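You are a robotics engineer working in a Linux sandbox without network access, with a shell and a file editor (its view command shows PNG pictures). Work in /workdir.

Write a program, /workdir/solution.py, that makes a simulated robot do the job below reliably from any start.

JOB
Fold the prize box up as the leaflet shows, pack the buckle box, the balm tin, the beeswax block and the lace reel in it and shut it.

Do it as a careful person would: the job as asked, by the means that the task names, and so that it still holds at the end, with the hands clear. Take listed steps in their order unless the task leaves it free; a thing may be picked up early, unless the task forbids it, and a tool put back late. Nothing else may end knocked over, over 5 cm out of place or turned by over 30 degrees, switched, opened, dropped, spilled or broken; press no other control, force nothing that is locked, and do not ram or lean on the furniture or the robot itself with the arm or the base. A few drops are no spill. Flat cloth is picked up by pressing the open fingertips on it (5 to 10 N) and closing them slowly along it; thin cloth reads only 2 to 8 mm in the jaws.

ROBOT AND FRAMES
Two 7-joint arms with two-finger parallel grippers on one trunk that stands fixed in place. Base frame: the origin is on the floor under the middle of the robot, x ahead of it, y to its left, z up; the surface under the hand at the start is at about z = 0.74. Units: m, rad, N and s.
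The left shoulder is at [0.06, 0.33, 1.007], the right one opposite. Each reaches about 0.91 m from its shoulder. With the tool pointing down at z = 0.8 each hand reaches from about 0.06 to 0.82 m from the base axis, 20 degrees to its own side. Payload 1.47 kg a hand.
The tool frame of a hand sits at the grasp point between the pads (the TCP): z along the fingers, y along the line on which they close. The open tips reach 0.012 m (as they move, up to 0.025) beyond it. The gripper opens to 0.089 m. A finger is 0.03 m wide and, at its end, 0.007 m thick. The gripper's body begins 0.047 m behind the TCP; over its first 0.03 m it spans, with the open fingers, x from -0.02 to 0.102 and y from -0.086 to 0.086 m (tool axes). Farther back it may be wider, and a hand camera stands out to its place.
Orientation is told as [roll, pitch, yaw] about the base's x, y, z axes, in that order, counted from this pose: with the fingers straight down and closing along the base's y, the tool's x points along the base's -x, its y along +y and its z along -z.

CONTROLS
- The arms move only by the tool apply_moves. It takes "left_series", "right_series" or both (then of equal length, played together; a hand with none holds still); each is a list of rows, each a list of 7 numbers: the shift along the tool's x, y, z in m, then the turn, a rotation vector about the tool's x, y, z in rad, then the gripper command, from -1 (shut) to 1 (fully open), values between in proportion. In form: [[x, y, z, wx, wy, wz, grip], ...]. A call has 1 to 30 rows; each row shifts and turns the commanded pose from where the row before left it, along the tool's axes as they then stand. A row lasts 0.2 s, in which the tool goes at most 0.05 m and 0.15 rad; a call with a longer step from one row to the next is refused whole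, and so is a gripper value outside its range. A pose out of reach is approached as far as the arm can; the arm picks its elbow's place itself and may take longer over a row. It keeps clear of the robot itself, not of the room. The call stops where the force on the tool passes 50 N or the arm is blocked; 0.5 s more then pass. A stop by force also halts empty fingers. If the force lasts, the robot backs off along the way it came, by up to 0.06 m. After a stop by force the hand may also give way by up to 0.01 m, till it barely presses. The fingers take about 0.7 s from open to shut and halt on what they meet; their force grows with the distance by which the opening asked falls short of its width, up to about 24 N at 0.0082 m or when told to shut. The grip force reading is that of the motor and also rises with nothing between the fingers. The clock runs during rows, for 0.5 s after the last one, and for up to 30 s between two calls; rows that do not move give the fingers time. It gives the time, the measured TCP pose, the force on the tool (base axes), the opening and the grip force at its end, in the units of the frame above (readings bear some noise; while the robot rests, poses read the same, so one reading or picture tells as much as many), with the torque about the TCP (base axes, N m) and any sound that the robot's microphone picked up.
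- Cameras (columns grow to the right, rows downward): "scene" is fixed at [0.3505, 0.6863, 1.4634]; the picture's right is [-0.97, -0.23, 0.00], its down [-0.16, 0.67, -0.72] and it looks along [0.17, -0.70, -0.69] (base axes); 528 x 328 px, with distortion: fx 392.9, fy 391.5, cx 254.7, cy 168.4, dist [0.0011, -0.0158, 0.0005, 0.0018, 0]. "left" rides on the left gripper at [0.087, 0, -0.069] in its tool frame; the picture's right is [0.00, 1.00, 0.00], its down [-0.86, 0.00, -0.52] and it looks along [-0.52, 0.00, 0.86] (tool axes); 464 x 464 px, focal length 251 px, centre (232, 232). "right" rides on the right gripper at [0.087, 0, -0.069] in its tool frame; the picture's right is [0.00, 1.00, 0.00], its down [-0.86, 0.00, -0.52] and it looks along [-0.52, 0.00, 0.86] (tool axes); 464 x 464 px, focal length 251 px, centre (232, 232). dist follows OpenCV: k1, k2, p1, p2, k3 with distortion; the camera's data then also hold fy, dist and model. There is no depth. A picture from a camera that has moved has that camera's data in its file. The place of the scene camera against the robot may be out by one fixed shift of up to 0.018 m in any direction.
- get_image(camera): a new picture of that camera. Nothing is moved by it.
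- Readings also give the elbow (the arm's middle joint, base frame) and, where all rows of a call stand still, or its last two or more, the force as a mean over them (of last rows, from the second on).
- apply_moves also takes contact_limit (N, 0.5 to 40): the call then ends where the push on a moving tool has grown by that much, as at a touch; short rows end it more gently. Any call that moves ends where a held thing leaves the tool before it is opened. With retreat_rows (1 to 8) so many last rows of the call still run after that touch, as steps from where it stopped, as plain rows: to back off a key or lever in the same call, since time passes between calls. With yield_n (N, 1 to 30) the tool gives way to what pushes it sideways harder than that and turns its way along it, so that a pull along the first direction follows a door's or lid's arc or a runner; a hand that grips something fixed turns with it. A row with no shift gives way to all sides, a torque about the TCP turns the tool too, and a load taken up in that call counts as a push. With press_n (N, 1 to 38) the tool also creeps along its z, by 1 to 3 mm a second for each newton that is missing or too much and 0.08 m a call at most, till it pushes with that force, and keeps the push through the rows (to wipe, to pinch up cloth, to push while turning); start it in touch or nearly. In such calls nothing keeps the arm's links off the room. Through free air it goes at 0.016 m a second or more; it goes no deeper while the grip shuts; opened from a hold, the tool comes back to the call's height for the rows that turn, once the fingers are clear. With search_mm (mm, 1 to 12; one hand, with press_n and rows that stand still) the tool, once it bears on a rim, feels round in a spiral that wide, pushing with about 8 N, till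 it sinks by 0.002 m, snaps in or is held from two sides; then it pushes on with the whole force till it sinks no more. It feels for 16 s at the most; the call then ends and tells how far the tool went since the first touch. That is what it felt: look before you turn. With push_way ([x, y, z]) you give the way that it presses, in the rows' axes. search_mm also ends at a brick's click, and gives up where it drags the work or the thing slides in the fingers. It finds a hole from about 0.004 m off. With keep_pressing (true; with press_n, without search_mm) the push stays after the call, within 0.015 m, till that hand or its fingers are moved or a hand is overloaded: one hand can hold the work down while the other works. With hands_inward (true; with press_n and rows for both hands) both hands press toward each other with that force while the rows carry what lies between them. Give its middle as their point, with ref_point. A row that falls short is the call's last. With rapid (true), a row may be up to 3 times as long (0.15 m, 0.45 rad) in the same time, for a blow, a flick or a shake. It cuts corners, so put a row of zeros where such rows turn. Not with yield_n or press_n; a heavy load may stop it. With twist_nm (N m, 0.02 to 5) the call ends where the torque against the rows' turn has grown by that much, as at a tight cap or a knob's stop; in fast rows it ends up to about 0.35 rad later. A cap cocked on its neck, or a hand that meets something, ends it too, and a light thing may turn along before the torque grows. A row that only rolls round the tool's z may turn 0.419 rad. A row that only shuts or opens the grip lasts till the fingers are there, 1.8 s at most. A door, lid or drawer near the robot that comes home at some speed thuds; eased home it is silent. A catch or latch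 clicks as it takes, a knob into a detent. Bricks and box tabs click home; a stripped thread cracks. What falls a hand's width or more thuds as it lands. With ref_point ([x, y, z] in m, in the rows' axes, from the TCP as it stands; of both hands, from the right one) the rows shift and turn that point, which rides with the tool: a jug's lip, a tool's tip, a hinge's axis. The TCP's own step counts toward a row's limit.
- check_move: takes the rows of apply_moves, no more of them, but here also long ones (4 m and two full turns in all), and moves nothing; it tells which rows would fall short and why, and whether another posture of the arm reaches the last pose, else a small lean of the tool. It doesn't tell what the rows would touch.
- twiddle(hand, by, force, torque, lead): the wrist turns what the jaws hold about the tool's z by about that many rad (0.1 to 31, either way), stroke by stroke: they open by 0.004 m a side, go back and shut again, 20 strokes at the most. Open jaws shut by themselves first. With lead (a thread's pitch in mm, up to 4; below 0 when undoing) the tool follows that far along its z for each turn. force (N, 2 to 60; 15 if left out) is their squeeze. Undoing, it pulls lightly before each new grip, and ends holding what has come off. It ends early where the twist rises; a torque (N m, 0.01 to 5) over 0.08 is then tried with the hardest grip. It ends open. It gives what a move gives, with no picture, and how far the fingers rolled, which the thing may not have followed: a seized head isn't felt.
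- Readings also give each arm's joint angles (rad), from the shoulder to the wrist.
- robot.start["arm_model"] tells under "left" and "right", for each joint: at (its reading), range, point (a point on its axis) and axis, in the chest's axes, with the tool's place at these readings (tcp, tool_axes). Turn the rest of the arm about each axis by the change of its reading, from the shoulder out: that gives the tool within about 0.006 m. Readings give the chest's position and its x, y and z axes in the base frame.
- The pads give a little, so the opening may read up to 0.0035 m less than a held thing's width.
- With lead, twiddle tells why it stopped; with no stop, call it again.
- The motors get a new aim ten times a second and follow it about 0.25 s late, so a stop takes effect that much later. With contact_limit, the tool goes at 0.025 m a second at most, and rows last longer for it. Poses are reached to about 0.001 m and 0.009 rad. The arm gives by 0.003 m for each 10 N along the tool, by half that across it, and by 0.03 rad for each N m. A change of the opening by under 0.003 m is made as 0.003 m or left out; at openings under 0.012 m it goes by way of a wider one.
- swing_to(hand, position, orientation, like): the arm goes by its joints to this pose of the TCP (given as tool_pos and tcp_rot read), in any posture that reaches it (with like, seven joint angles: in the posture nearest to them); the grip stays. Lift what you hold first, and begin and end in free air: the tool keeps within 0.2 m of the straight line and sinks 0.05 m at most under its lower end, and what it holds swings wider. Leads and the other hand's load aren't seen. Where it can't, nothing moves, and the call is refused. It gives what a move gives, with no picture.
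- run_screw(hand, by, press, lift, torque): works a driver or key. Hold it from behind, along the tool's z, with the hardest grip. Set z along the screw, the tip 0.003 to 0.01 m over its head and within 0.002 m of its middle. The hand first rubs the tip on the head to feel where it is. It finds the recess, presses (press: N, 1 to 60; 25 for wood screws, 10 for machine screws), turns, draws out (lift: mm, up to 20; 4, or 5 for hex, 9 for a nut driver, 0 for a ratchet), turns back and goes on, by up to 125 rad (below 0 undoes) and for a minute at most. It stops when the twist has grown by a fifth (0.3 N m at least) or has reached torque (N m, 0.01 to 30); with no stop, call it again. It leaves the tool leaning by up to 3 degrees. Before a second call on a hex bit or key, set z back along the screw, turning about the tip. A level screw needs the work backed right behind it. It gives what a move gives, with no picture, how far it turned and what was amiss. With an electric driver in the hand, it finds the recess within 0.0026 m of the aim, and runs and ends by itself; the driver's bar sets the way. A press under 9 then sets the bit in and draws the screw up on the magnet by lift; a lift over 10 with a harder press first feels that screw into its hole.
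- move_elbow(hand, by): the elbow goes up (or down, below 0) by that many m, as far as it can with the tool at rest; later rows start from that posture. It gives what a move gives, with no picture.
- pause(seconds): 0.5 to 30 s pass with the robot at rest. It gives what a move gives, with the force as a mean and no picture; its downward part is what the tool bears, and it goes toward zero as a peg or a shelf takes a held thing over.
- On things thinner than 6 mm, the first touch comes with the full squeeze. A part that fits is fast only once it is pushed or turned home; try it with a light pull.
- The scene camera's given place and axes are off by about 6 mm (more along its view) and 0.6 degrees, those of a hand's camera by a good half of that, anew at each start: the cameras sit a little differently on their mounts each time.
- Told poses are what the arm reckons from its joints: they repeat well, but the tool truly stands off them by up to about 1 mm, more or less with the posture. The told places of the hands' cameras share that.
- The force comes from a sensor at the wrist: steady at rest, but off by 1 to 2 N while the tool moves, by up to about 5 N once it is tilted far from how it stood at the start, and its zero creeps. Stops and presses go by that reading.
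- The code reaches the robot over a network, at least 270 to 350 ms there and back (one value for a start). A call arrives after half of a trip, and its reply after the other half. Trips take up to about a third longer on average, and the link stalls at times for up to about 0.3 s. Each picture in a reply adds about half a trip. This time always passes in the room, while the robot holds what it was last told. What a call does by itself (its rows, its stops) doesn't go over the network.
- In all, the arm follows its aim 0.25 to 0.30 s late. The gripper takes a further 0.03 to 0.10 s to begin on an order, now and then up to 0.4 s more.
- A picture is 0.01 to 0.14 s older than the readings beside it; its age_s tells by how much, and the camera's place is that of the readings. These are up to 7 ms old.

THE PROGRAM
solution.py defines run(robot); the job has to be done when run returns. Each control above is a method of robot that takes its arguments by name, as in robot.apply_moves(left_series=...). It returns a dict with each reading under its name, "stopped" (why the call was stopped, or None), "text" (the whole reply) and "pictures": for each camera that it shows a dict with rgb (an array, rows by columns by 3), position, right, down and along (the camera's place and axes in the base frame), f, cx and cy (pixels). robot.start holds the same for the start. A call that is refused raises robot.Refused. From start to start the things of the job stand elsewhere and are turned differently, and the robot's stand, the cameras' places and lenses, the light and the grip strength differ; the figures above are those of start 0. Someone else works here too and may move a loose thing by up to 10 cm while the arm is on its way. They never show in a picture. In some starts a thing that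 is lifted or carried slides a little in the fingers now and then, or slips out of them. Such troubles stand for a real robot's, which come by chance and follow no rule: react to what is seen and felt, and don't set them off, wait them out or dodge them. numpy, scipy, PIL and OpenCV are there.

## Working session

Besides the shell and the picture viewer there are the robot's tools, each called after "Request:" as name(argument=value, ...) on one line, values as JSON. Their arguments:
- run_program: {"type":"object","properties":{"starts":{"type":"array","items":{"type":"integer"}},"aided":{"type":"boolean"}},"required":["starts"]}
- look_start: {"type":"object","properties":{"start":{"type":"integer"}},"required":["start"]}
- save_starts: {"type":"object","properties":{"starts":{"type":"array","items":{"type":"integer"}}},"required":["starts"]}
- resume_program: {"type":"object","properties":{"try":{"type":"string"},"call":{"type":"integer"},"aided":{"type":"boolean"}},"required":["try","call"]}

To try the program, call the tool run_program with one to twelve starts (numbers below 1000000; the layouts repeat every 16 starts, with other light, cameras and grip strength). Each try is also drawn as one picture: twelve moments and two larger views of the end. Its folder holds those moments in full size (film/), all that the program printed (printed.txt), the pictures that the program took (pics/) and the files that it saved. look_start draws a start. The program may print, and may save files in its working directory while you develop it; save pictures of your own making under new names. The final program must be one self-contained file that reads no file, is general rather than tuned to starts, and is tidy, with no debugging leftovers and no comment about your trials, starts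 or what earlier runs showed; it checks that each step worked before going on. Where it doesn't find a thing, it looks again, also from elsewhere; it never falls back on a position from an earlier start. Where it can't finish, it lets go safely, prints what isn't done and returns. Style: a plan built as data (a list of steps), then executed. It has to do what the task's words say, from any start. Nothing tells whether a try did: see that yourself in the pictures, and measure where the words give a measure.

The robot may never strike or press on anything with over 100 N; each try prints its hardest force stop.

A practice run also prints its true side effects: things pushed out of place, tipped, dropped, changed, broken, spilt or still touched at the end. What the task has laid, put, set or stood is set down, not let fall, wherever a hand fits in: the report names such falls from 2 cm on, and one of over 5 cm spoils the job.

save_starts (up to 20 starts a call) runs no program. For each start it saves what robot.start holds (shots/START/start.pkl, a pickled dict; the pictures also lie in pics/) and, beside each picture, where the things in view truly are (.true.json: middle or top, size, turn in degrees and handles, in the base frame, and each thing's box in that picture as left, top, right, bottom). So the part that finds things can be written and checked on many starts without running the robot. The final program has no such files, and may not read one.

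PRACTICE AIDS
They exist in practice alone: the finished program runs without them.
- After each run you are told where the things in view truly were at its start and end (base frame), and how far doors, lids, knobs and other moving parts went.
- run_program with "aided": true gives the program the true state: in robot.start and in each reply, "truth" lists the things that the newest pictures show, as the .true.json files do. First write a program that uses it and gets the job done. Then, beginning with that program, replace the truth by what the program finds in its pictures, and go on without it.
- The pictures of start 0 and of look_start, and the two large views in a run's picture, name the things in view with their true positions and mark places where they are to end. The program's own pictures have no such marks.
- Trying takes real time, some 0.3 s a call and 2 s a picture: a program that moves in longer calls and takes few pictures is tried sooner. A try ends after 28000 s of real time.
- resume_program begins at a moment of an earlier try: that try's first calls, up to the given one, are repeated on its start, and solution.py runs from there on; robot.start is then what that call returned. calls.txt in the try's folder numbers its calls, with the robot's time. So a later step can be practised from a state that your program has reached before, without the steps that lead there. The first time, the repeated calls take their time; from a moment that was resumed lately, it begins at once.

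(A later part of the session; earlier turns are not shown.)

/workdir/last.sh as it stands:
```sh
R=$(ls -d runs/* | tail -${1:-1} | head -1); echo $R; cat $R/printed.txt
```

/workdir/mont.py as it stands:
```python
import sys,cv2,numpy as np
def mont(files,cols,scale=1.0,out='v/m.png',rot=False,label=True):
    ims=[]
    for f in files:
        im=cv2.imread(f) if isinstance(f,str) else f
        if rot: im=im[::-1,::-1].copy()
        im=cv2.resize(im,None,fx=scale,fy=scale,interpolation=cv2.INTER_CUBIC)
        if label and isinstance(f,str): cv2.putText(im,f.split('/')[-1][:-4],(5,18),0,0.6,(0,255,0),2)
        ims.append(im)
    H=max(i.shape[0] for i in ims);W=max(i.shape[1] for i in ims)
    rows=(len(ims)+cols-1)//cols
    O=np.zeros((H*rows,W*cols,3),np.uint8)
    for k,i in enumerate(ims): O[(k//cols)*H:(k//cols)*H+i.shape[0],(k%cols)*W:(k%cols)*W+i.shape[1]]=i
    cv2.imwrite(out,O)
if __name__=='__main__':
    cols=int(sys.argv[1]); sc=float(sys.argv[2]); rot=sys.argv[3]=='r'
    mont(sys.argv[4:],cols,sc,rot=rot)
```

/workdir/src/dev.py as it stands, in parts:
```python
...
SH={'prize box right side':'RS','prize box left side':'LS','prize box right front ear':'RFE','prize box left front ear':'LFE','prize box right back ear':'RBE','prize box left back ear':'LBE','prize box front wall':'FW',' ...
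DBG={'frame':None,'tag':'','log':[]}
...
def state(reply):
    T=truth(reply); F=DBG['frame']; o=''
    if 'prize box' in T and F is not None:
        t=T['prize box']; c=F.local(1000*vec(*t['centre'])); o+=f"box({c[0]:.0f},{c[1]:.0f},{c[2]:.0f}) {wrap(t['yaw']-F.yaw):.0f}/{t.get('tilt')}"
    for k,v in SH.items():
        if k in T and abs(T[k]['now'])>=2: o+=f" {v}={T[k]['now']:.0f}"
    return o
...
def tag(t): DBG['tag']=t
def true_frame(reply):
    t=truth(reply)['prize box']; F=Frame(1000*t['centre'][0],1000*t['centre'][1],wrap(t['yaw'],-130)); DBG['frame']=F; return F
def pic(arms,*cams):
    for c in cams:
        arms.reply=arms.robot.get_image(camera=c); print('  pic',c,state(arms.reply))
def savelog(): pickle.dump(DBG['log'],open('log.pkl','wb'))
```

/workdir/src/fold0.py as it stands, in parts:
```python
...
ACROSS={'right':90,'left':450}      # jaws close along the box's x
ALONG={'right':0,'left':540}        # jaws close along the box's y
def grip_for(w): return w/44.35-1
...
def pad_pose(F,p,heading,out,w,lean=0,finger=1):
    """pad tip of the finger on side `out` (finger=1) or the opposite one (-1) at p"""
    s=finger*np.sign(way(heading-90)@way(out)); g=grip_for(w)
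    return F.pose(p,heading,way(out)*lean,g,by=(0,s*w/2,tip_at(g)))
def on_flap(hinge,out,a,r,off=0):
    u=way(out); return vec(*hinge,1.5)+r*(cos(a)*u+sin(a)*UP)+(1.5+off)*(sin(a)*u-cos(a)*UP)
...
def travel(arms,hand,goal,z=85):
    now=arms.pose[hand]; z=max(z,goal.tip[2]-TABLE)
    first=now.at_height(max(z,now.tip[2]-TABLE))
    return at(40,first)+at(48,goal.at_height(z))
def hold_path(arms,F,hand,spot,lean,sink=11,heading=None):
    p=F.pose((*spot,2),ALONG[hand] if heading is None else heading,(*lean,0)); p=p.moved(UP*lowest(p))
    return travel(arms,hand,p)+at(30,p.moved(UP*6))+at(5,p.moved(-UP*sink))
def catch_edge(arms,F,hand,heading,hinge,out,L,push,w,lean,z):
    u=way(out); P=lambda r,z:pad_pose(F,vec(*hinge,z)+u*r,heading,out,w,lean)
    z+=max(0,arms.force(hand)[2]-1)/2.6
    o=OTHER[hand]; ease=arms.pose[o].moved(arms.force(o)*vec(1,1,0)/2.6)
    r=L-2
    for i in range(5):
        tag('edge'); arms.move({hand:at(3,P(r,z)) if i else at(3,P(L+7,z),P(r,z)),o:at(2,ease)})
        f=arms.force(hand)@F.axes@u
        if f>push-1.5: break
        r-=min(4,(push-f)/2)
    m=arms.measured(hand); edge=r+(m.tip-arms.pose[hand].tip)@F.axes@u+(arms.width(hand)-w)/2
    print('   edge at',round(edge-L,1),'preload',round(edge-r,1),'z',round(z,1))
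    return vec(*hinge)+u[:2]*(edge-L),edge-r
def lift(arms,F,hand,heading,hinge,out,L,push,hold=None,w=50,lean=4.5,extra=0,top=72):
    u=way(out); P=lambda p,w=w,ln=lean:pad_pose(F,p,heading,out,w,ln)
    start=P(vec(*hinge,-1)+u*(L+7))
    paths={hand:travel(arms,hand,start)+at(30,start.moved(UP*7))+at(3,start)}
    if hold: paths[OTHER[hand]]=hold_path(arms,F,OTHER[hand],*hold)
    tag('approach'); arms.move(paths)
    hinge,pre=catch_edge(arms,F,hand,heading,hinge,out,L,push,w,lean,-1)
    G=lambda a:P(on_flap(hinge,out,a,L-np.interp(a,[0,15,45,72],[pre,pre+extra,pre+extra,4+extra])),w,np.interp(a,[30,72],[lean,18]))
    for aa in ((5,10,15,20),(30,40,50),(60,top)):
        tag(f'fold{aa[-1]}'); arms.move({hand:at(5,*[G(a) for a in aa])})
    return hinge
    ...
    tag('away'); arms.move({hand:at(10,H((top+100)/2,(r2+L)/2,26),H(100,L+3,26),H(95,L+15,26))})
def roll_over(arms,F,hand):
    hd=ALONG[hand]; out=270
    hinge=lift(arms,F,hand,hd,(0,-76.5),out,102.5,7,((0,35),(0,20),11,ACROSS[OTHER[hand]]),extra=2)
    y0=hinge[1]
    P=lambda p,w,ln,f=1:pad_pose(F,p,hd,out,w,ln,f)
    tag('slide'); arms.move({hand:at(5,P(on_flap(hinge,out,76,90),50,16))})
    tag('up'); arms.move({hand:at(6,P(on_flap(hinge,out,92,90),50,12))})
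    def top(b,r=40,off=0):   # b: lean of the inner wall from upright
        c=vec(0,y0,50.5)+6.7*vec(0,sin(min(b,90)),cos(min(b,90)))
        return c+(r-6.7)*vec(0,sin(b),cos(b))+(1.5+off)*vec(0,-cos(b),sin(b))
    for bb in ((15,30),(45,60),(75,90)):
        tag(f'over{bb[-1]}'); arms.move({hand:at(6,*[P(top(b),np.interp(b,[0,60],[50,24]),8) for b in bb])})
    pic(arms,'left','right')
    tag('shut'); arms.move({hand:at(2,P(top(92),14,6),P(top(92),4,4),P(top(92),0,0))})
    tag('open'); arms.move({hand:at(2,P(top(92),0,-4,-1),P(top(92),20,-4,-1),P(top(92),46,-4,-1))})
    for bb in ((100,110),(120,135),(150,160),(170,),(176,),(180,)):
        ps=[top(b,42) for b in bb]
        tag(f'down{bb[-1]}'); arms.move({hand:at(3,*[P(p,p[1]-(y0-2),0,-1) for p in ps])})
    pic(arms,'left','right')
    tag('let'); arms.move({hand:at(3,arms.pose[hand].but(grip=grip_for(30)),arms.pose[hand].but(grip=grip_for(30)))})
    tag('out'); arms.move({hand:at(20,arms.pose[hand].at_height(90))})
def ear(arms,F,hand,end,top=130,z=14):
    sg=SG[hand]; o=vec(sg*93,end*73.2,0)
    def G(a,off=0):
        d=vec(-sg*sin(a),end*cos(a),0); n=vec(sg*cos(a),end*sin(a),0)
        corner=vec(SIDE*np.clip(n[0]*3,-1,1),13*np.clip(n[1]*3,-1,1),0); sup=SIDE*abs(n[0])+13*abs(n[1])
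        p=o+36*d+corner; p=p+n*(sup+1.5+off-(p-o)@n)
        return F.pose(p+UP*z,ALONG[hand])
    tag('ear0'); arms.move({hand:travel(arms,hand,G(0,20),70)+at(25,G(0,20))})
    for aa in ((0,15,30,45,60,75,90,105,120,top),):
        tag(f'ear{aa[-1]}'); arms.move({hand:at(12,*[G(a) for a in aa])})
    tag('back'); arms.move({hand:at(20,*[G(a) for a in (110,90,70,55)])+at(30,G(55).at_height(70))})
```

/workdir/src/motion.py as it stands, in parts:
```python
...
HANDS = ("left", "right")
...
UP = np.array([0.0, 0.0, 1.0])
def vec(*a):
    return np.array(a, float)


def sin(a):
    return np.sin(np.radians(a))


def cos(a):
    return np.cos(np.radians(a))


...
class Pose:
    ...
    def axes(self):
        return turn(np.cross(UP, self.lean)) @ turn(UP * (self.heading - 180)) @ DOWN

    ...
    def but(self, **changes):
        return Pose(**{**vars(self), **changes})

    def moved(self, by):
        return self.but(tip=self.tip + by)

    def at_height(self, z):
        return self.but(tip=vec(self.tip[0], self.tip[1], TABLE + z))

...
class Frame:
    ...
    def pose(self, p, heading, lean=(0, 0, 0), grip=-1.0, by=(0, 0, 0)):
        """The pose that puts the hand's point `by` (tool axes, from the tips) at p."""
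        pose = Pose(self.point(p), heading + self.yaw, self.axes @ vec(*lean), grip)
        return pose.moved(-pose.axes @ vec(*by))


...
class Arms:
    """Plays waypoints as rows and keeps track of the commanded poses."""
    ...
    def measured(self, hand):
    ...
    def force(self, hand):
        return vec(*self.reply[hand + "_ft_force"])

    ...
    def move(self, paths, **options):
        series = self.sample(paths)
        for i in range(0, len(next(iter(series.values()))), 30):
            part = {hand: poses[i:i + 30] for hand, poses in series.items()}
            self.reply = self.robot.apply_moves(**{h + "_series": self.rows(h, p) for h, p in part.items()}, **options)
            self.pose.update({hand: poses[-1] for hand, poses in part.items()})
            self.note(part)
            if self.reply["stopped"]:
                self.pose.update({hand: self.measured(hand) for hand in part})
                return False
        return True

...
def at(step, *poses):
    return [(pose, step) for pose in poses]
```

```bash
cd /workdir && sh last.sh | head -12 | cut -c1-150; ls runs/015_start11/pics runs/015_start11/film; python3 mont.py 3 1.2 n runs/014_start11/pics/040_left.png runs/014_start11/pics/041_right.png $(ls runs/015_start11/pics/*right.png | tail -1) 
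```

```text
runs/015_start11
[np.float64(360.0911377372861), np.float64(-90.33210506202619)]
approach t=107.7 L(1.7,36.5,7.0) e11.1/0.7 lF(-5.2,-4.5,18.4) R(-0.5,-161.7,0.5) e2.0/0.5 w51 rF(2.9,-1.5,8.1) box(1,1,1) 0/0 RS=75 LS=75 RFE=63 LFE=6
edge t=109.3 L(1.7,36.6,6.9) e11.9/1.1 lF(0.7,0.2,15.2) R(-0.4,-152.0,2.0) e0.6/0.2 w50 rF(-0.7,-1.2,1.8) box(1,1,1) 0/0 RS=75 LS=75 RFE=63 LFE=65 RBE
edge t=110.4 L(1.7,36.6,6.9) e11.9/1.1 lF(0.8,0.5,14.7) R(-0.6,-150.3,3.2) e2.2/0.6 w51 rF(0.2,-4.1,6.3) box(1,1,1) 0/0 RS=75 LS=75 RFE=63 LFE=65 RBE=
edge t=111.5 L(1.7,36.6,6.9) e11.9/1.1 lF(0.7,0.3,15.0) R(-0.7,-148.8,3.2) e2.2/0.6 w51 rF(0.1,-3.9,5.8) box(1,1,1) 0/0 RS=75 LS=75 RFE=63 LFE=65 RBE=
edge t=112.6 L(1.7,36.6,6.9) e11.9/1.1 lF(0.7,0.4,14.9) R(-0.9,-147.5,3.4) e2.6/0.5 w51 rF(0.4,-3.7,5.9) box(1,1,1) 0/0 RS=75 LS=75 RFE=63 LFE=65 RBE=
edge t=113.7 L(1.7,36.6,6.9) e11.9/1.1 lF(0.5,-0.0,15.3) R(-1.3,-145.5,3.6) e2.7/0.6 w51 rF(0.1,-3.3,5.5) box(1,1,1) 0/0 RS=75 LS=75 RFE=63 LFE=65 RBE
   edge at -9.7 preload 1.7 z 1.7
fold20 t=116.2 lF(0.6,0.1,15.4) R(-0.6,-135.2,34.3) e0.9/0.2 w50 box(1,1,1) 0/0 RS=75 LS=75 RFE=63 LFE=65 RBE=70 LBE=67 
fold50 t=119.5 lF(0.5,-0.3,15.8) R(-1.1,-106.2,79.7) e1.6/0.3 w50 box(1,1,1) 0/0 RS=75 LS=75 RFE=63 LFE=65 RBE=70 LBE=67 
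fold72 t=122.2 lF(0.3,-0.0,15.2) R(-0.9,-74.0,99.0) e1.1/0.4 w50 box(1,1,1) 0/0 RS=75 LS=75 RFE=63 LFE=65 RBE=70 LBE=67 
runs/015_start11/film:
00_0s.png
01_13s.png
02_24s.png
03_43s.png
04_55s.png
05_68s.png
06_82s.png
07_97s.png
08_109s.png
09_131s.png
10_147s.png
11_157s.png

runs/015_start11/pics:
058_right.json
058_right.png
077_left.json
077_left.png
078_right.json
078_right.png
089_left.json
089_left.png
090_right.json
090_right.png
095_left.json
095_left.png
096_right.json
096_right.png[ WARN:0@0.013] global loadsave.cpp:275 findDecoder imread_('runs/014_start11/pics/040_left.png'): can't open/read file: check file path/integrity
Traceback (most recent call last):
  File "/workdir/mont.py", line 17, in <module>
    mont(sys.argv[4:],cols,sc,rot=rot)
    ~~~~^^^^^^^^^^^^^^^^^^^^^^^^^^^^^^
  File "/workdir/mont.py", line 7, in mont
    im=cv2.resize(im,None,fx=scale,fy=scale,interpolation=cv2.INTER_CUBIC)
cv2.error: OpenCV(4.12.0) /io/opencv/modules/imgproc/src/resize.cpp:4208: error: (-215:Assertion failed) !ssize.empty() in function 'resize'
```

View /workdir/v/m.png

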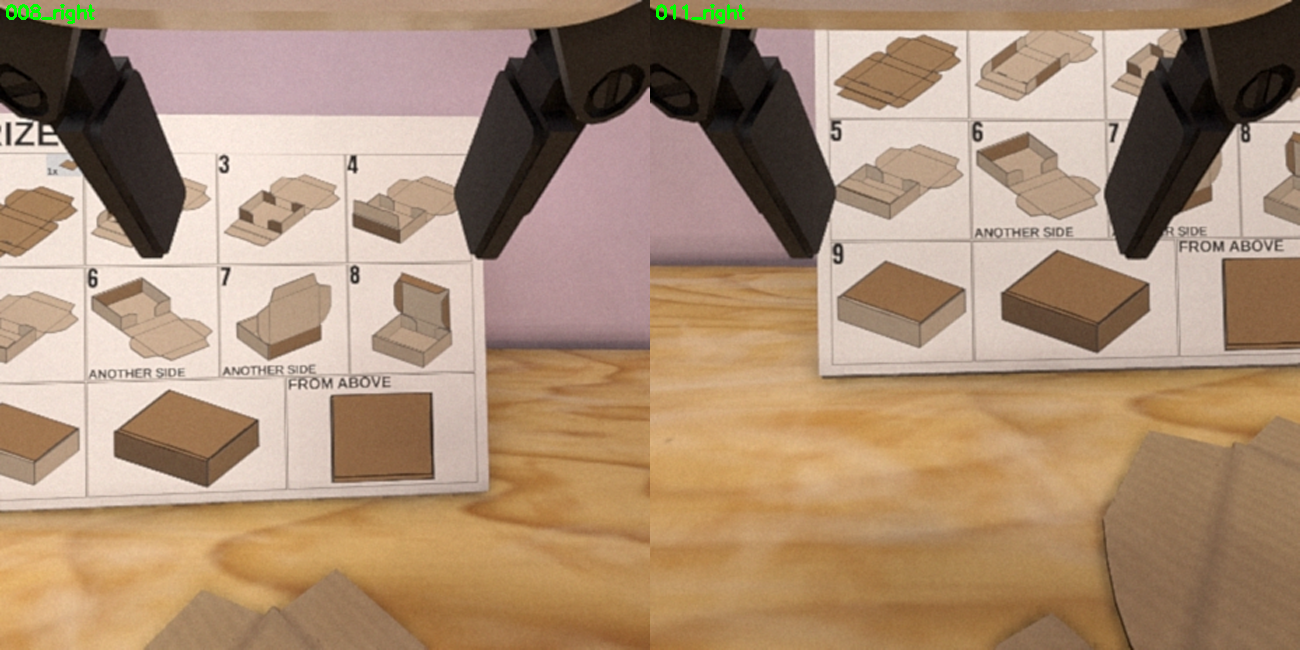

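```bash
cd /workdir && ls runs/014_start11/pics | head -30; python3 mont.py 3 1.2 n $(ls runs/014_start11/pics/*.png | sed -n 4,5p) runs/015_start11/film/08_109s.png runs/015_start11/pics/095_left.png runs/015_start11/pics/096_right.png runs/015_start11/film/11_157s.png
```

```text
000_left.json
000_left.png
000_right.json
000_right.png
000_scene.json
000_scene.png
056_left.json
056_left.png
057_right.json
057_right.png
071_left.json
071_left.png
072_right.json
072_right.png
083_left.json
083_left.png
084_right.json
084_right.png
089_left.json
089_left.png
090_right.json
090_right.png
```

View /workdir/v/m.png

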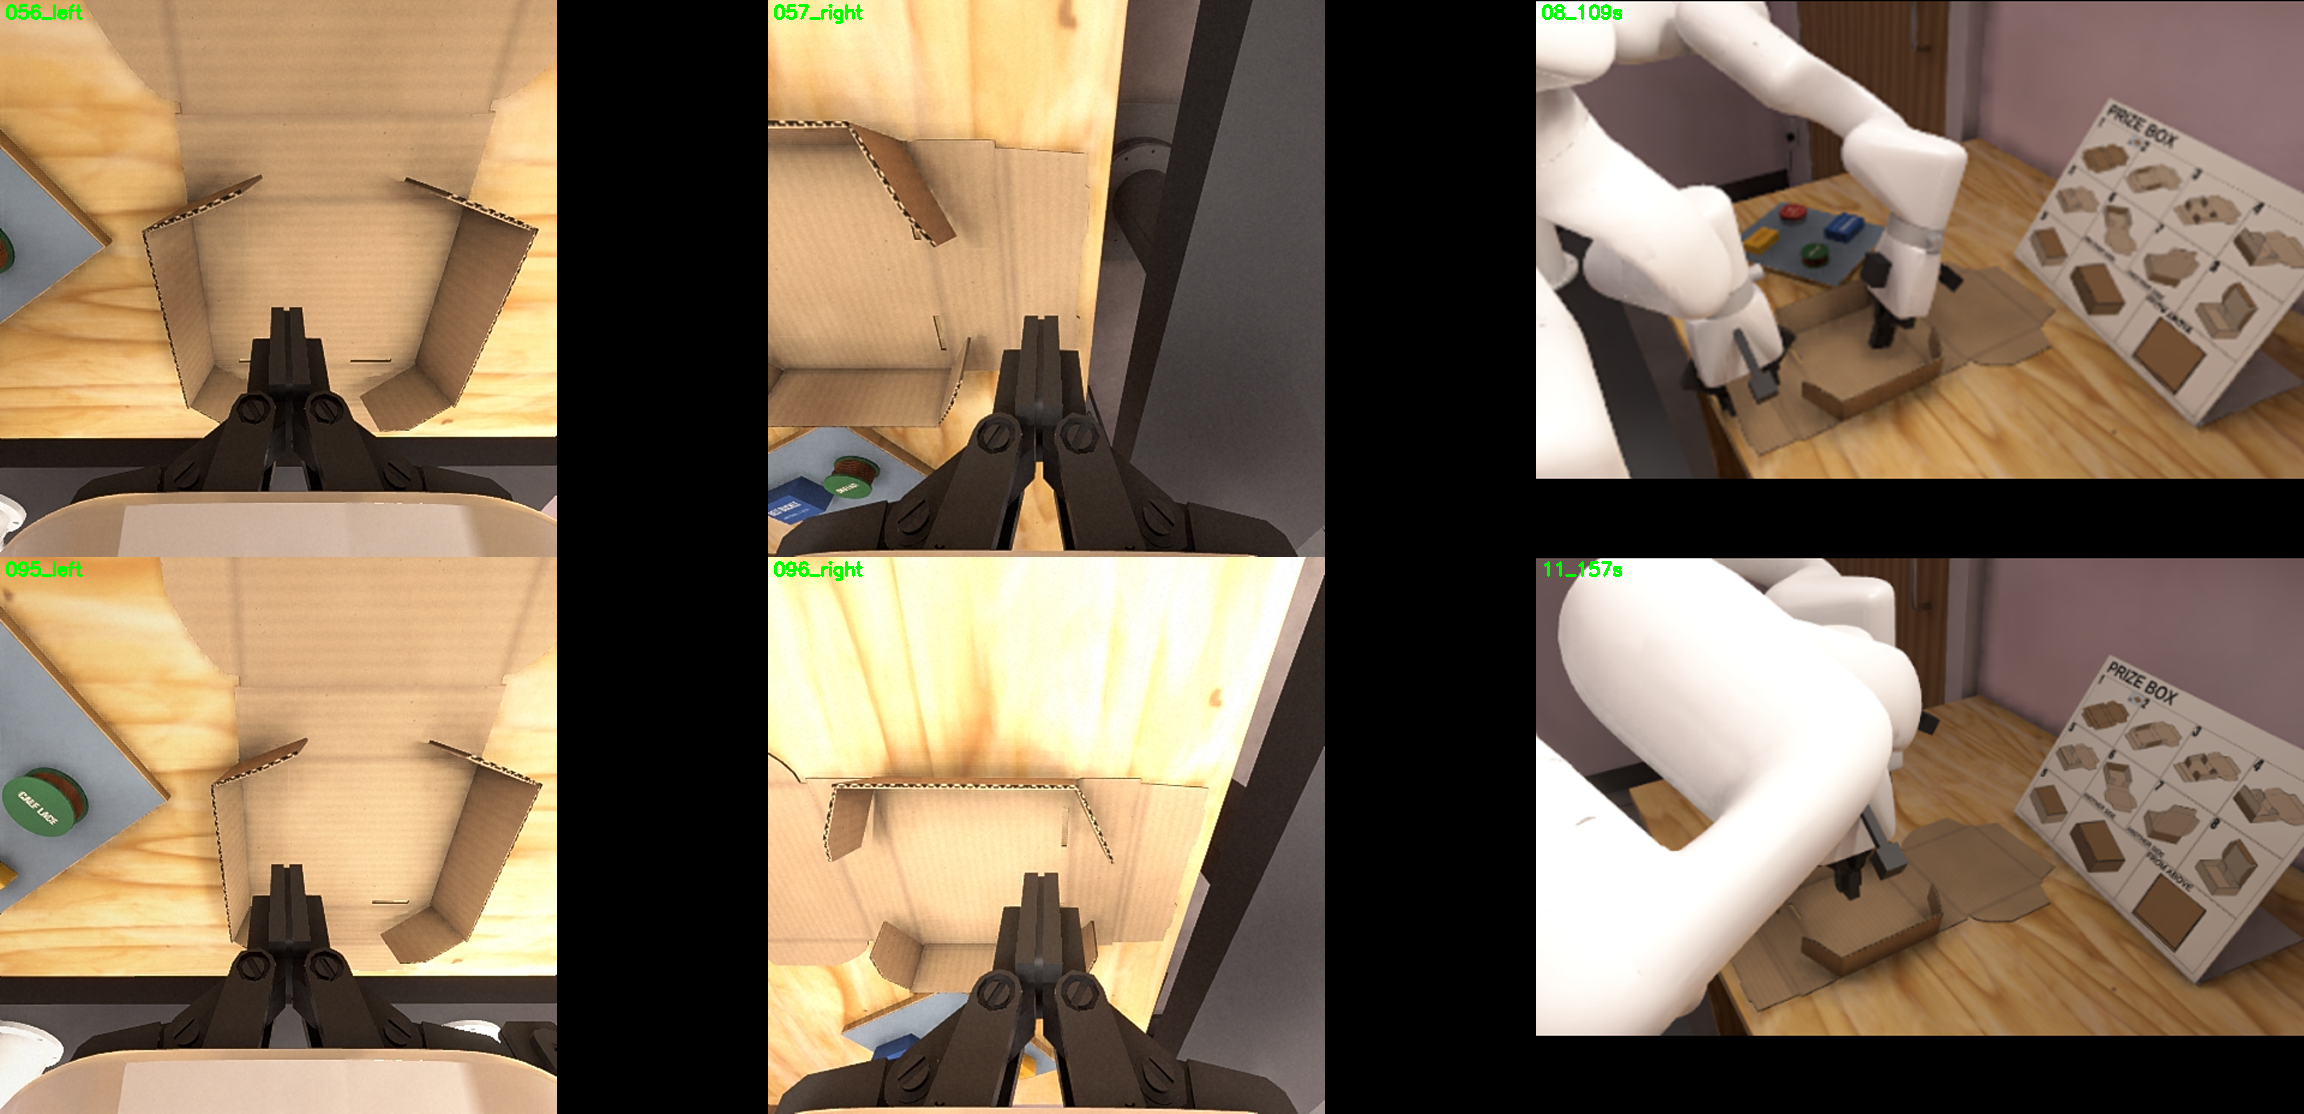

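```bash
cd /workdir && python3 - <<'E'
s=open('src/fold0.py').read()
s=s.replace("    z+=max(0,arms.force(hand)[2]-1)/2.6\n","    z+=max(0,arms.force(hand)[2]-4)/3.3\n")
s=s.replace("extra=0,top=72):","extra=0,top=72,z=-1):").replace("start=P(vec(*hinge,-1)+u*(L+7))","start=P(vec(*hinge,z)+u*(L+7))").replace("push,w,lean,-1)","push,w,lean,z)")
s=s.replace("G=lambda a:P(on_flap(hinge,out,a,L-np.interp(a,[0,15,45,72],[pre,pre+extra,pre+extra,4+extra])),","G=lambda a:P(on_flap(hinge,out,a,L-np.interp(a,[0,15,45,72],[pre,pre+extra,pre+extra,4+extra]))+UP*(z+1),")
s=s.replace("((0,35),(0,20),11,ACROSS[OTHER[hand]]),extra=2)","((0,42),(0,28),12,ACROSS[OTHER[hand]]),w=56,lean=9,extra=1,z=-3)")
open('src/fold0.py','w').write(s)
s=open('src/dev.py').read()
s=s.replace("""    for k,v in SH.items():
        if k in T and abs(T[k]['now'])>=2: o+=f" {v}={T[k]['now']:.0f}\"""","""    for k,v in SH.items():
        if k in T and abs(T[k]['now']-DBG.setdefault('ang',{}).get(k,0))>=1.5: o+=f" {v}={T[k]['now']:.0f}"; DBG['ang'][k]=T[k]['now']""")
open('src/dev.py','w').write(s)
E
cat > e7.py <<'E'
def run(robot):
    arms=Arms(robot); F=true_frame(robot.start)
    tag('drag'); arms.move({'left':hold_path(arms,F,'left',(0,30),(0,10),4,450)})
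    arms.move({'left':at(10,arms.pose['left'].moved(F.axes@vec(0,-55,0)))})
    arms.move({'left':at(20,arms.pose['left'].at_height(70))})
    pic(arms,'left'); F=true_frame(arms.reply)
    roll_over(arms,F,'right')
    tag('apart'); arms.move({'right':travel(arms,'right',F.pose((90,-50,130),0)),'left':travel(arms,'left',F.pose((-60,60,130),450))})
    pic(arms,'left','right'); savelog()
E
cat src/motion.py src/dev.py src/fold0.py e7.py > solution.py && python3 -c "import solution"
```

```text
(no output)
```

Request:
resume_program(try="runs/014_start11", call=41, aided=true)

```text
start 11: the program ran to its end; ended at 162 s after 32 calls; force stops 0; side effects: none; picture: runs/016_start11/film.png
truly, at the start (base frame, m): prize box middle [0.411, -0.125, 0.741], turned -90.0 degrees; buckle box middle [0.55, 0.165, 0.762], turned -147.0 degrees; prize box inside top [0.412, -0.125, 0.743], turned -90.0 degrees; balm tin middle [0.491, 0.258, 0.762], turned -147.0 degrees; beeswax block middle [0.406, 0.204, 0.761], turned -147.0 degrees; lace reel middle [0.466, 0.111, 0.762], turned -147.0 degrees; prize box back wall middle [0.512, -0.124, 0.741], turned to -0.0 degrees (shut 90.0, open 0.0); prize box left back ear middle [0.511, -0.008, 0.741], turned to 0.0 degrees (shut 90.0, open 0.0); prize box left side middle [0.41, -0.009, 0.741], turned to 0.0 degrees (shut 90.0, open 0.0); prize box lid middle [0.608, -0.124, 0.741], turned to 0.0 degrees (shut 90.0, open 0.0); prize box right back ear middle [0.512, -0.24, 0.741], turned to 0.0 degrees (shut 90.0, open 0.0); prize box right side middle [0.411, -0.241, 0.741], turned to 0.0 degrees (shut 90.0, open 0.0); prize box left lid wing middle [0.611, -0.018, 0.741], turned to 0.0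 degrees (shut 90.0, open 0.0); prize box front wall middle [0.309, -0.125, 0.741], turned to -0.0 degrees (shut 90.0, open 0.0); prize box right lid wing middle [0.611, -0.23, 0.741], turned to 0.0 degrees (shut 90.0, open 0.0); small prize board middle [0.481, 0.18, 0.746], turned -147.0 degrees
truly, at the end (base frame, m): prize box middle [0.373, -0.128, 0.742], turned -90.0 degrees; buckle box middle [0.55, 0.165, 0.762], turned -147.0 degrees; prize box inside top [0.375, -0.128, 0.743], turned -90.0 degrees; beeswax block middle [0.406, 0.204, 0.761], turned -147.0 degrees; lace reel middle [0.466, 0.111, 0.762], turned -147.0 degrees; prize box right front ear middle [0.294, -0.196, 0.771], turned to 77.1 degrees (shut 90.0, open 0.0); prize box inner wall middle [0.276, -0.128, 0.807], turned to 3.6 degrees (shut 90.0, open 0.0); prize box right side middle [0.373, -0.224, 0.766], turned to 78.1 degrees (shut 90.0, open 0.0); prize box left back ear middle [0.457, -0.056, 0.771], turned to 67.3 degrees (shut 90.0, open 0.0); prize box wall top middle [0.265, -0.128, 0.782], turned to 59.8 degrees (shut 90.0, open 0.0); prize box left side middle [0.373, -0.031, 0.766], turned to 78.2 degrees (shut 90.0, open 0.0); prize box front wall middle [0.28, -0.128, 0.76], turned to 48.9 degrees (shut 90.0, open 0.0); prize box back wall middle [0.474, -0.127, 0.742], turned to 0.0 degrees (shut 90.0, open 0.0); prize box right back ear middle [0.456, -0.199, 0.771], turned to 69.3 degrees (shut 90.0, open 0.0); prize box left front ear middle [0.293, -0.059, 0.771], turned to 77.1 degrees (shut 90.0, open 0.0); prize box left lid wing middle [0.573, -0.021, 0.742], turned to 0.0 degrees (shut 90.0, open 0.0)
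truly, parts that move: prize box back wall turns from 90 (shut) to 0 (open) degrees: -0 at the start, -0 to -0 on the way, 0 at the end; prize box left back ear turns from 90 (shut) to 0 (open) degrees: 0 at the start, 0 to 67.5 on the way, 67.3 at the end; prize box left side turns from 90 (shut) to 0 (open) degrees: 0 at the start, 0 to 90.8 on the way, 78.2 at the end; prize box lid turns from 90 (shut) to 0 (open) degrees: 0 at the start, 0 to 0 on the way, 0 at the end; prize box right back ear turns from 90 (shut) to 0 (open) degrees: 0 at the start, 0 to 69.5 on the way, 69.3 at the end; prize box right side turns from 90 (shut) to 0 (open) degrees: 0 at the start, 0 to 90.8 on the way, 78.1 at the end; prize box left lid wing turns from 90 (shut) to 0 (open) degrees: 0 at the start, 0 to 0 on the way, 0 at the end; prize box front wall turns from 90 (shut) to 0 (open) degrees: -0 at the start, -0 to 100.9 on the way, 48.9 at the end
-0.2,-111.0,77.5) e0.8/0.4 w57 rF(0.9,-3.1,0.3) box(2,2,1) 0/0 RS=72 LS=73 RFE=65 LFE=67 FW=39 WT=12 IW=11 
fold72 t=126.6 lF(-0.1,0.1,18.1) R(-0.6,-78.0,97.4) e0.6/0.2 w56 rF(-0.9,-1.7,-0.7) box(2,2,1) 0/0 RS=68 LS=69 RFE=78 LFE=78 FW=64 WT=9 IW=8 
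slide t=127.9 lF(-0.1,-0.1,18.1) R(-0.9,-72.9,93.5) e1.0/0.3 w51 rF(-0.0,-2.1,0.9) box(2,2,1) 0/0 RFE=80 LFE=81 FW=69 
up t=129.8 lF(-0.2,0.0,18.1) R(-1.0,-46.9,94.6) e1.1/0.4 w51 rF(0.8,-1.4,0.0) box(2,2,1) 0/0 RFE=88 LFE=88 FW=86 
over30 t=131.5 lF(0.1,0.1,17.8) R(-1.3,-36.7,89.1) e1.8/0.2 w38 rF(-0.4,-2.0,1.4) box(2,2,1) 0/0 RFE=104 LFE=104 FW=95 
over60 t=133.2 lF(0.2,0.3,17.6) R(-1.3,-27.7,76.8) e3.3/0.2 w24 rF(0.7,-1.5,5.9) box(2,2,1) 0/0 RFE=114 LFE=114 FW=98 WT=31 IW=13 
over90 t=135.5 lF(0.3,0.7,17.5) R(-1.3,-24.1,59.9) e6.4/0.4 w27 rF(2.9,-10.1,16.6) box(2,2,1) 0/0 RS=71 LS=72 RFE=134 LFE=133 FW=101 WT=48 IW=16 
  pic left box(2,2,1) 0/0
  pic right box(2,2,1) 0/0
shut t=139.1 lF(-0.3,0.2,18.1) R(-1.3,-27.0,60.2) e11.7/0.7 rF(4.1,5.5,15.8) box(2,2,1) 0/0 RS=76 LS=77 RFE=129 LFE=128 FW=90 WT=69 IW=13 
open t=142.9 lF(-0.2,0.4,17.9) R(-1.3,-56.3,53.1) e2.6/0.2 w47 rF(-1.3,0.0,3.0) box(2,2,1) 0/0 RS=79 LS=80 RFE=86 LFE=85 FW=63 WT=80 IW=11 
down110 t=144.8 lF(-0.2,0.3,17.9) R(-1.3,-52.6,42.3) e4.3/0.2 w46 rF(1.2,0.5,7.5) box(2,2,1) 0/0 RFE=103 LFE=102 FW=76 
down135 t=147.2 lF(-0.3,0.2,18.1) R(-1.7,-56.0,30.5) e5.3/0.4 w40 rF(0.8,1.7,8.2) box(2,2,1) 0/0 RS=88 LS=89 RFE=94 LFE=93 FW=65 WT=94 IW=14 
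down160 t=149.1 lF(-0.4,-0.1,18.2) R(-1.6,-57.5,26.5) e11.0/0.8 w33 rF(5.5,8.7,13.9) box(2,2,1) 0/0 RS=90 LS=90 RFE=88 LFE=88 FW=57 WT=98 
down170 t=150.4 lF(-0.6,-0.3,18.3) R(-2.1,-59.3,24.7) e12.1/0.9 w34 rF(5.6,9.5,14.8) box(2,2,1) 0/0 FW=55 
down176 t=151.5 lF(-0.5,-0.1,18.2) R(-2.4,-62.5,23.9) e11.1/0.8 w34 rF(3.6,7.3,13.9) box(2,2,1) 0/0 FW=51 WT=100 
down180 t=152.6 lF(-0.4,-0.1,18.1) R(-2.2,-66.2,21.8) e8.1/0.6 w35 rF(0.8,4.4,10.6) box(2,2,1) 0/0 FW=47 WT=102 
  pic left box(2,2,1) 0/0
  pic right box(2,2,1) 0/0
let t=156.7 lF(-0.6,-0.8,2.2) R(-2.4,-65.8,25.1) e11.1/0.4 w34 rF(0.2,-0.0,3.4) box(2,2,1) 0/0 RS=88 LS=88 IW=10 stopped in row 2 (right hand): the held thing left the tool; the commanded pose is now the measured one
out t=158.4 lF(-0.3,-0.4,1.6) R(-2.1,-66.0,88.7) e1.3/0.0 w29 box(2,2,1) 0/0 RS=78 LS=78 RFE=79 LFE=79 FW=53 WT=60 IW=4 
apart t=160.9 L(-57.9,62.0,141.4) e11.8/1.1 R(90.4,-50.4,128.3) e1.8/0.2 box(2,2,2) 0/0 RFE=77 LFE=77 FW=49 
  pic left box(2,2,2) 0/0
  pic right box(2,2,2) 0/0
```

```bash
cd /workdir && sh last.sh | head -14 | cut -c1-170; python3 mont.py 3 1.3 n $(ls runs/016_start11/pics/*.png | tail -6)
```

```text
runs/016_start11
drag t=107.0 L(1.0,30.2,4.9) e4.4/0.4 lF(-2.0,-2.4,7.5) box(0,0,1) 0/0 RS=75 LS=75 RFE=63 LFE=65 RBE=70 LBE=68 
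drag t=109.2 L(1.1,-21.0,4.8) e5.9/0.7 lF(-0.3,2.7,5.9) box(1,-43,1) 0/0 
drag t=110.9 L(-0.5,-24.6,70.3) e0.7/0.1 box(1,-44,2) 0/0 
  pic left box(1,-44,2) 0/0
approach t=115.1 L(1.1,42.9,8.9) e12.0/0.3 lF(-7.4,-4.9,21.9) R(-0.7,-158.3,-1.4) e1.0/0.2 w56 box(2,1,1) 0/0 
edge t=116.8 L(1.1,42.9,8.9) e12.9/1.0 lF(-0.3,-0.8,18.3) R(-0.7,-149.0,-1.6) e0.8/0.1 w56 box(2,1,1) 0/0 
edge t=118.1 L(1.1,43.0,8.9) e12.9/1.0 lF(-0.1,-0.5,18.2) R(-0.2,-147.6,-2.3) e2.3/0.2 w57 rF(-1.6,-6.1,1.0) box(2,1,1) 0/0 
   edge at -2.6 preload 2.8 z -3.0
fold20 t=120.6 lF(-0.2,-0.4,18.3) R(0.2,-141.2,31.8) e2.6/0.5 w57 rF(0.6,-5.5,0.0) box(2,2,1) 0/0 FW=11 WT=9 IW=8 
fold50 t=123.9 lF(-0.2,0.0,18.1) R(-0.2,-111.0,77.5) e0.8/0.4 w57 rF(0.9,-3.1,0.3) box(2,2,1) 0/0 RS=72 LS=73 RFE=65 LFE=67 FW=39 WT=12 IW=11 
fold72 t=126.6 lF(-0.1,0.1,18.1) R(-0.6,-78.0,97.4) e0.6/0.2 w56 rF(-0.9,-1.7,-0.7) box(2,2,1) 0/0 RS=68 LS=69 RFE=78 LFE=78 FW=64 WT=9 IW=8 
slide t=127.9 lF(-0.1,-0.1,18.1) R(-0.9,-72.9,93.5) e1.0/0.3 w51 rF(-0.0,-2.1,0.9) box(2,2,1) 0/0 RFE=80 LFE=81 FW=69 
up t=129.8 lF(-0.2,0.0,18.1) R(-1.0,-46.9,94.6) e1.1/0.4 w51 rF(0.8,-1.4,0.0) box(2,2,1) 0/0 RFE=88 LFE=88 FW=86 
```

View /workdir/v/m.png

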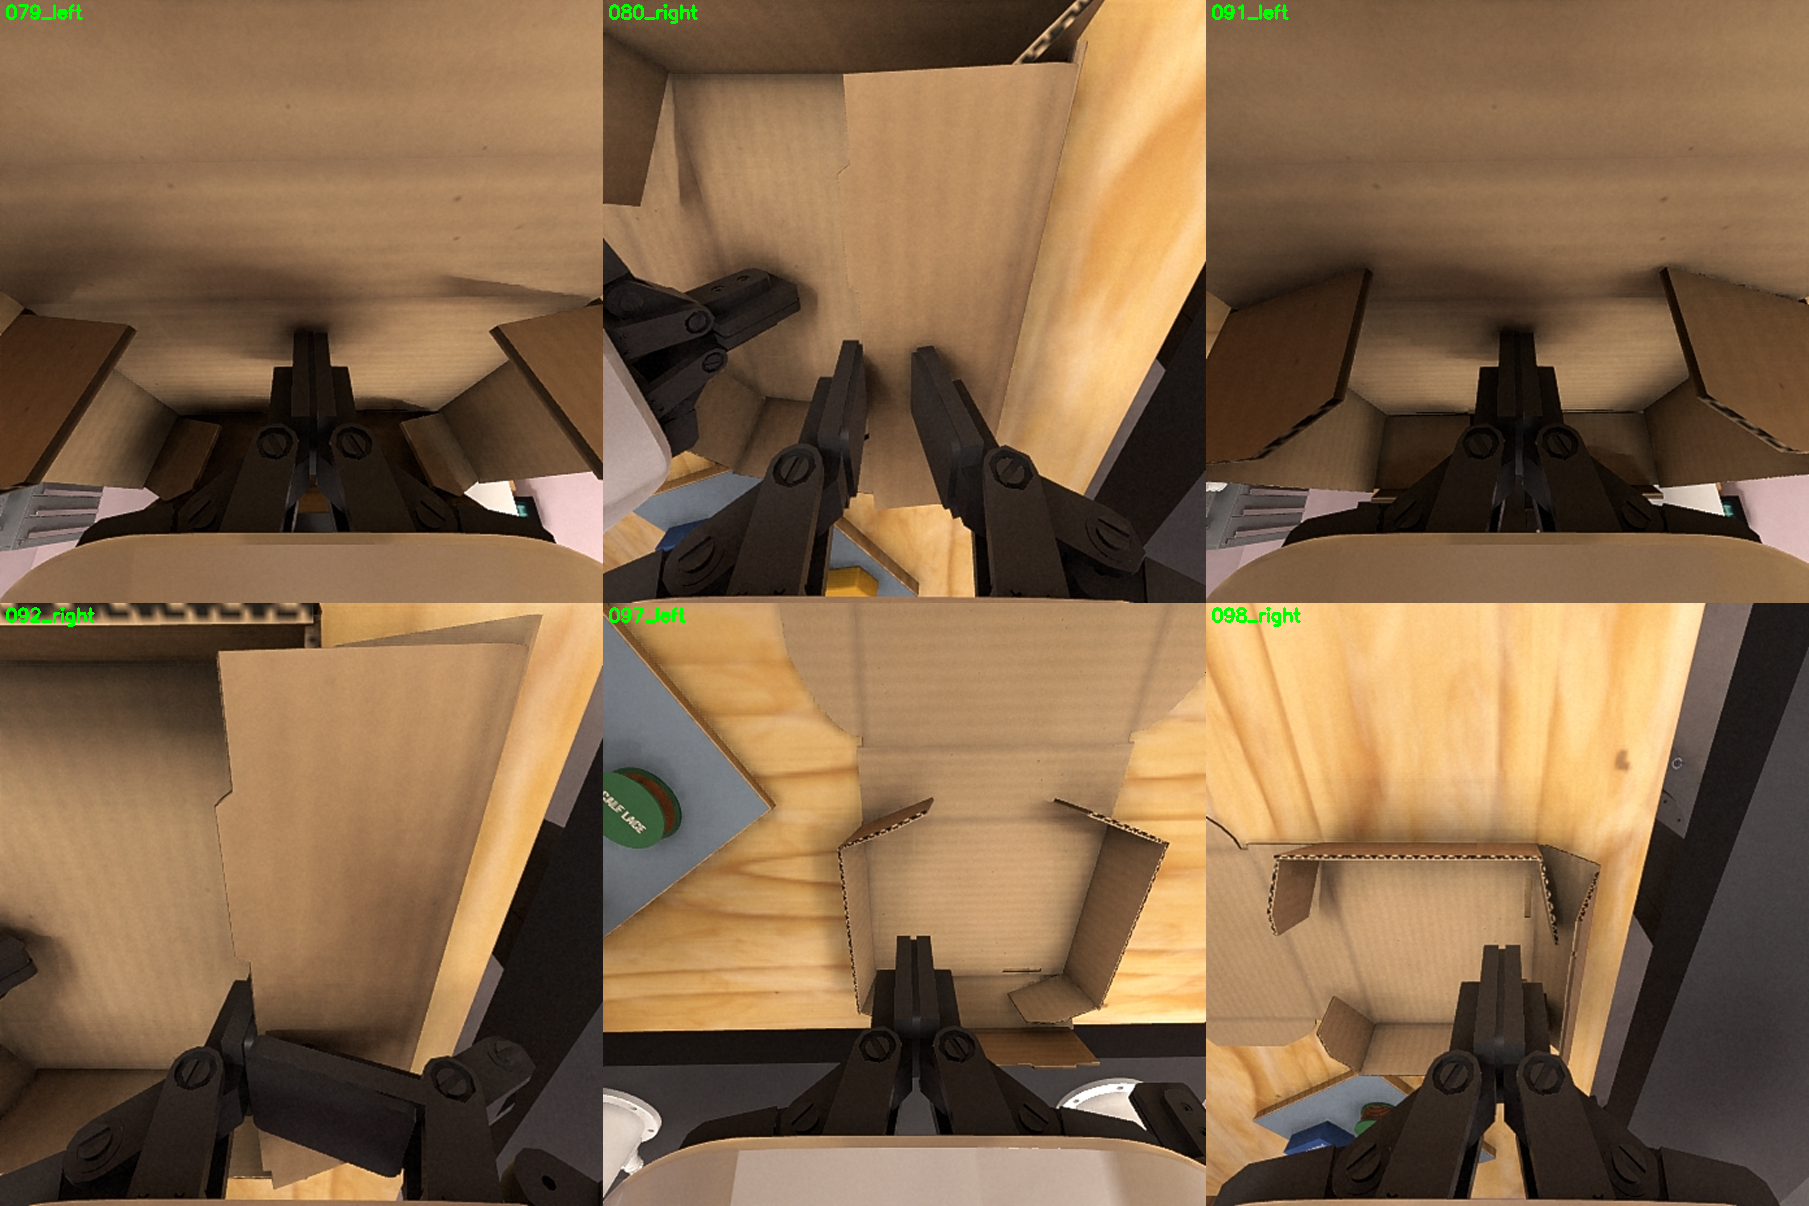

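```bash
cd /workdir && python3 - <<'E'
s=open('src/motion.py').read()
s=s.replace("self.pose.update({hand: self.measured(hand) for hand in part})","self.pose.update({hand: self.measured(hand) for hand in HANDS})")
open('src/motion.py','w').write(s)
s=open('src/fold0.py').read()
a=s.index("def roll_over("); b=s.index("def ear(")
s=s[:a]+'''def roll_over(arms,F,hand):
    hd=ALONG[hand]; out=270; L=102.5
    P=lambda p,w,ln,f=1:pad_pose(F,p,hd,out,w,ln,f)
    start=P(vec(0,-76.5-L-7,-3),56,9)
    tag('approach'); arms.move({hand:travel(arms,hand,start)+at(30,start.moved(UP*7))+at(3,start),OTHER[hand]:hold_path(arms,F,OTHER[hand],(0,42),(0,28),12,ACROSS[OTHER[hand]])})
    hinge,pre=catch_edge(arms,F,hand,hd,(0,-76.5),out,L,7,56,9,-3)
    y0=hinge[1]+1
    d=lambda a:vec(0,-cos(a),sin(a)); n=lambda a:vec(0,-sin(a),-cos(a))
    W=lambda f:vec(0,y0,1.5)+49*d(f)
    def chain(f,t,r,iw=None):
        iw=min(12,t/2) if iw is None else iw
        return W(f)+6.7*d(f+t-iw)+(r-6.7)*d(f+t)+1.5*n(f+t)
    for ft in (((3,6),(8,14),(14,22)),((20,28),(27,35)),((33,44),(38,55))):
        tag(f'edge{ft[-1]}'); arms.move({hand:at(5,*[P(chain(f,t,53.5)-UP*3-d(f)*3.5,56,np.interp(f,[10,38],[9,0])) for f,t in ft])})
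    tag('slide'); arms.move({hand:at(5,P(chain(40,56,44),56,0))})
    for f,t,w,ln in ((45,65,44,4),(52,80,26,10),(58,95,14,16),(61,101,0,14),(63,105,0,0)):
        tag(f'face{f,t}'); arms.move({hand:at(5,P(chain(f,t,44),w,ln))})
    pic(arms,'right')
    S=chain(63,105,44)
    tag('open'); arms.move({hand:at(2.5,*[P(S,w,0,-1) for w in (12,18,24,30,36,42,48,54,60)])})
    tag('lean'); arms.move({hand:at(6,P(S,60,18,-1))})
    def straddle(f,t,iw,r,ln,slack=0):
        p=chain(f,t,r,iw); c=vec(0,cos(ln),sin(ln)); A=W(f)+1.5*n(f)+1.5*d(f)
        w=max((p-A)@c,((p-A)@n(f))/(c@n(f)))
        return P(p,w+slack,ln,-1)
    for k in ((65,104,12,44,18),(76,96,12,44,18),(88,89,12,44,18),(89,101,18,44,16),(89,115,28,44,12),(89,135,45,44,6),(90,155,65,44,0),(90,168,78,44,0),(90,175,85,44,0),(90,180,90,44,0)):
        tag(f'in{k[:2]}'); arms.move({hand:at(3,straddle(*k))})
        if k[1] in(89,135): pic(arms,'right')
    pic(arms,'right')
    tag('let'); arms.move({hand:at(3,arms.pose[hand].but(grip=grip_for(30)),arms.pose[hand].but(grip=grip_for(30)))})
    tag('out'); arms.move({hand:at(20,arms.pose[hand].at_height(90))})
'''+s[b:]
open('src/fold0.py','w').write(s)
E
cat > e7.py <<'E'
def run(robot):
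    arms=Arms(robot); F=true_frame(robot.start)
    roll_over(arms,F,'right')
    tag('apart'); arms.move({'right':travel(arms,'right',F.pose((90,-50,130),0)),'left':travel(arms,'left',F.pose((-60,60,130),450))})
    pic(arms,'right'); savelog()
E
cat src/motion.py src/dev.py src/fold0.py e7.py > solution.py && python3 -c "import solution"; head -50 runs/016_start11/calls.txt | tail -12
```

```text
39 103.4 s apply_moves
40 103.8 s get_image
41 104.3 s get_image
42 107.0 s apply_moves
43 109.2 s apply_moves
44 110.9 s apply_moves
45 111.2 s get_image
46 115.1 s apply_moves
47 116.8 s apply_moves
48 118.1 s apply_moves
49 120.6 s apply_moves
50 123.9 s apply_moves
```

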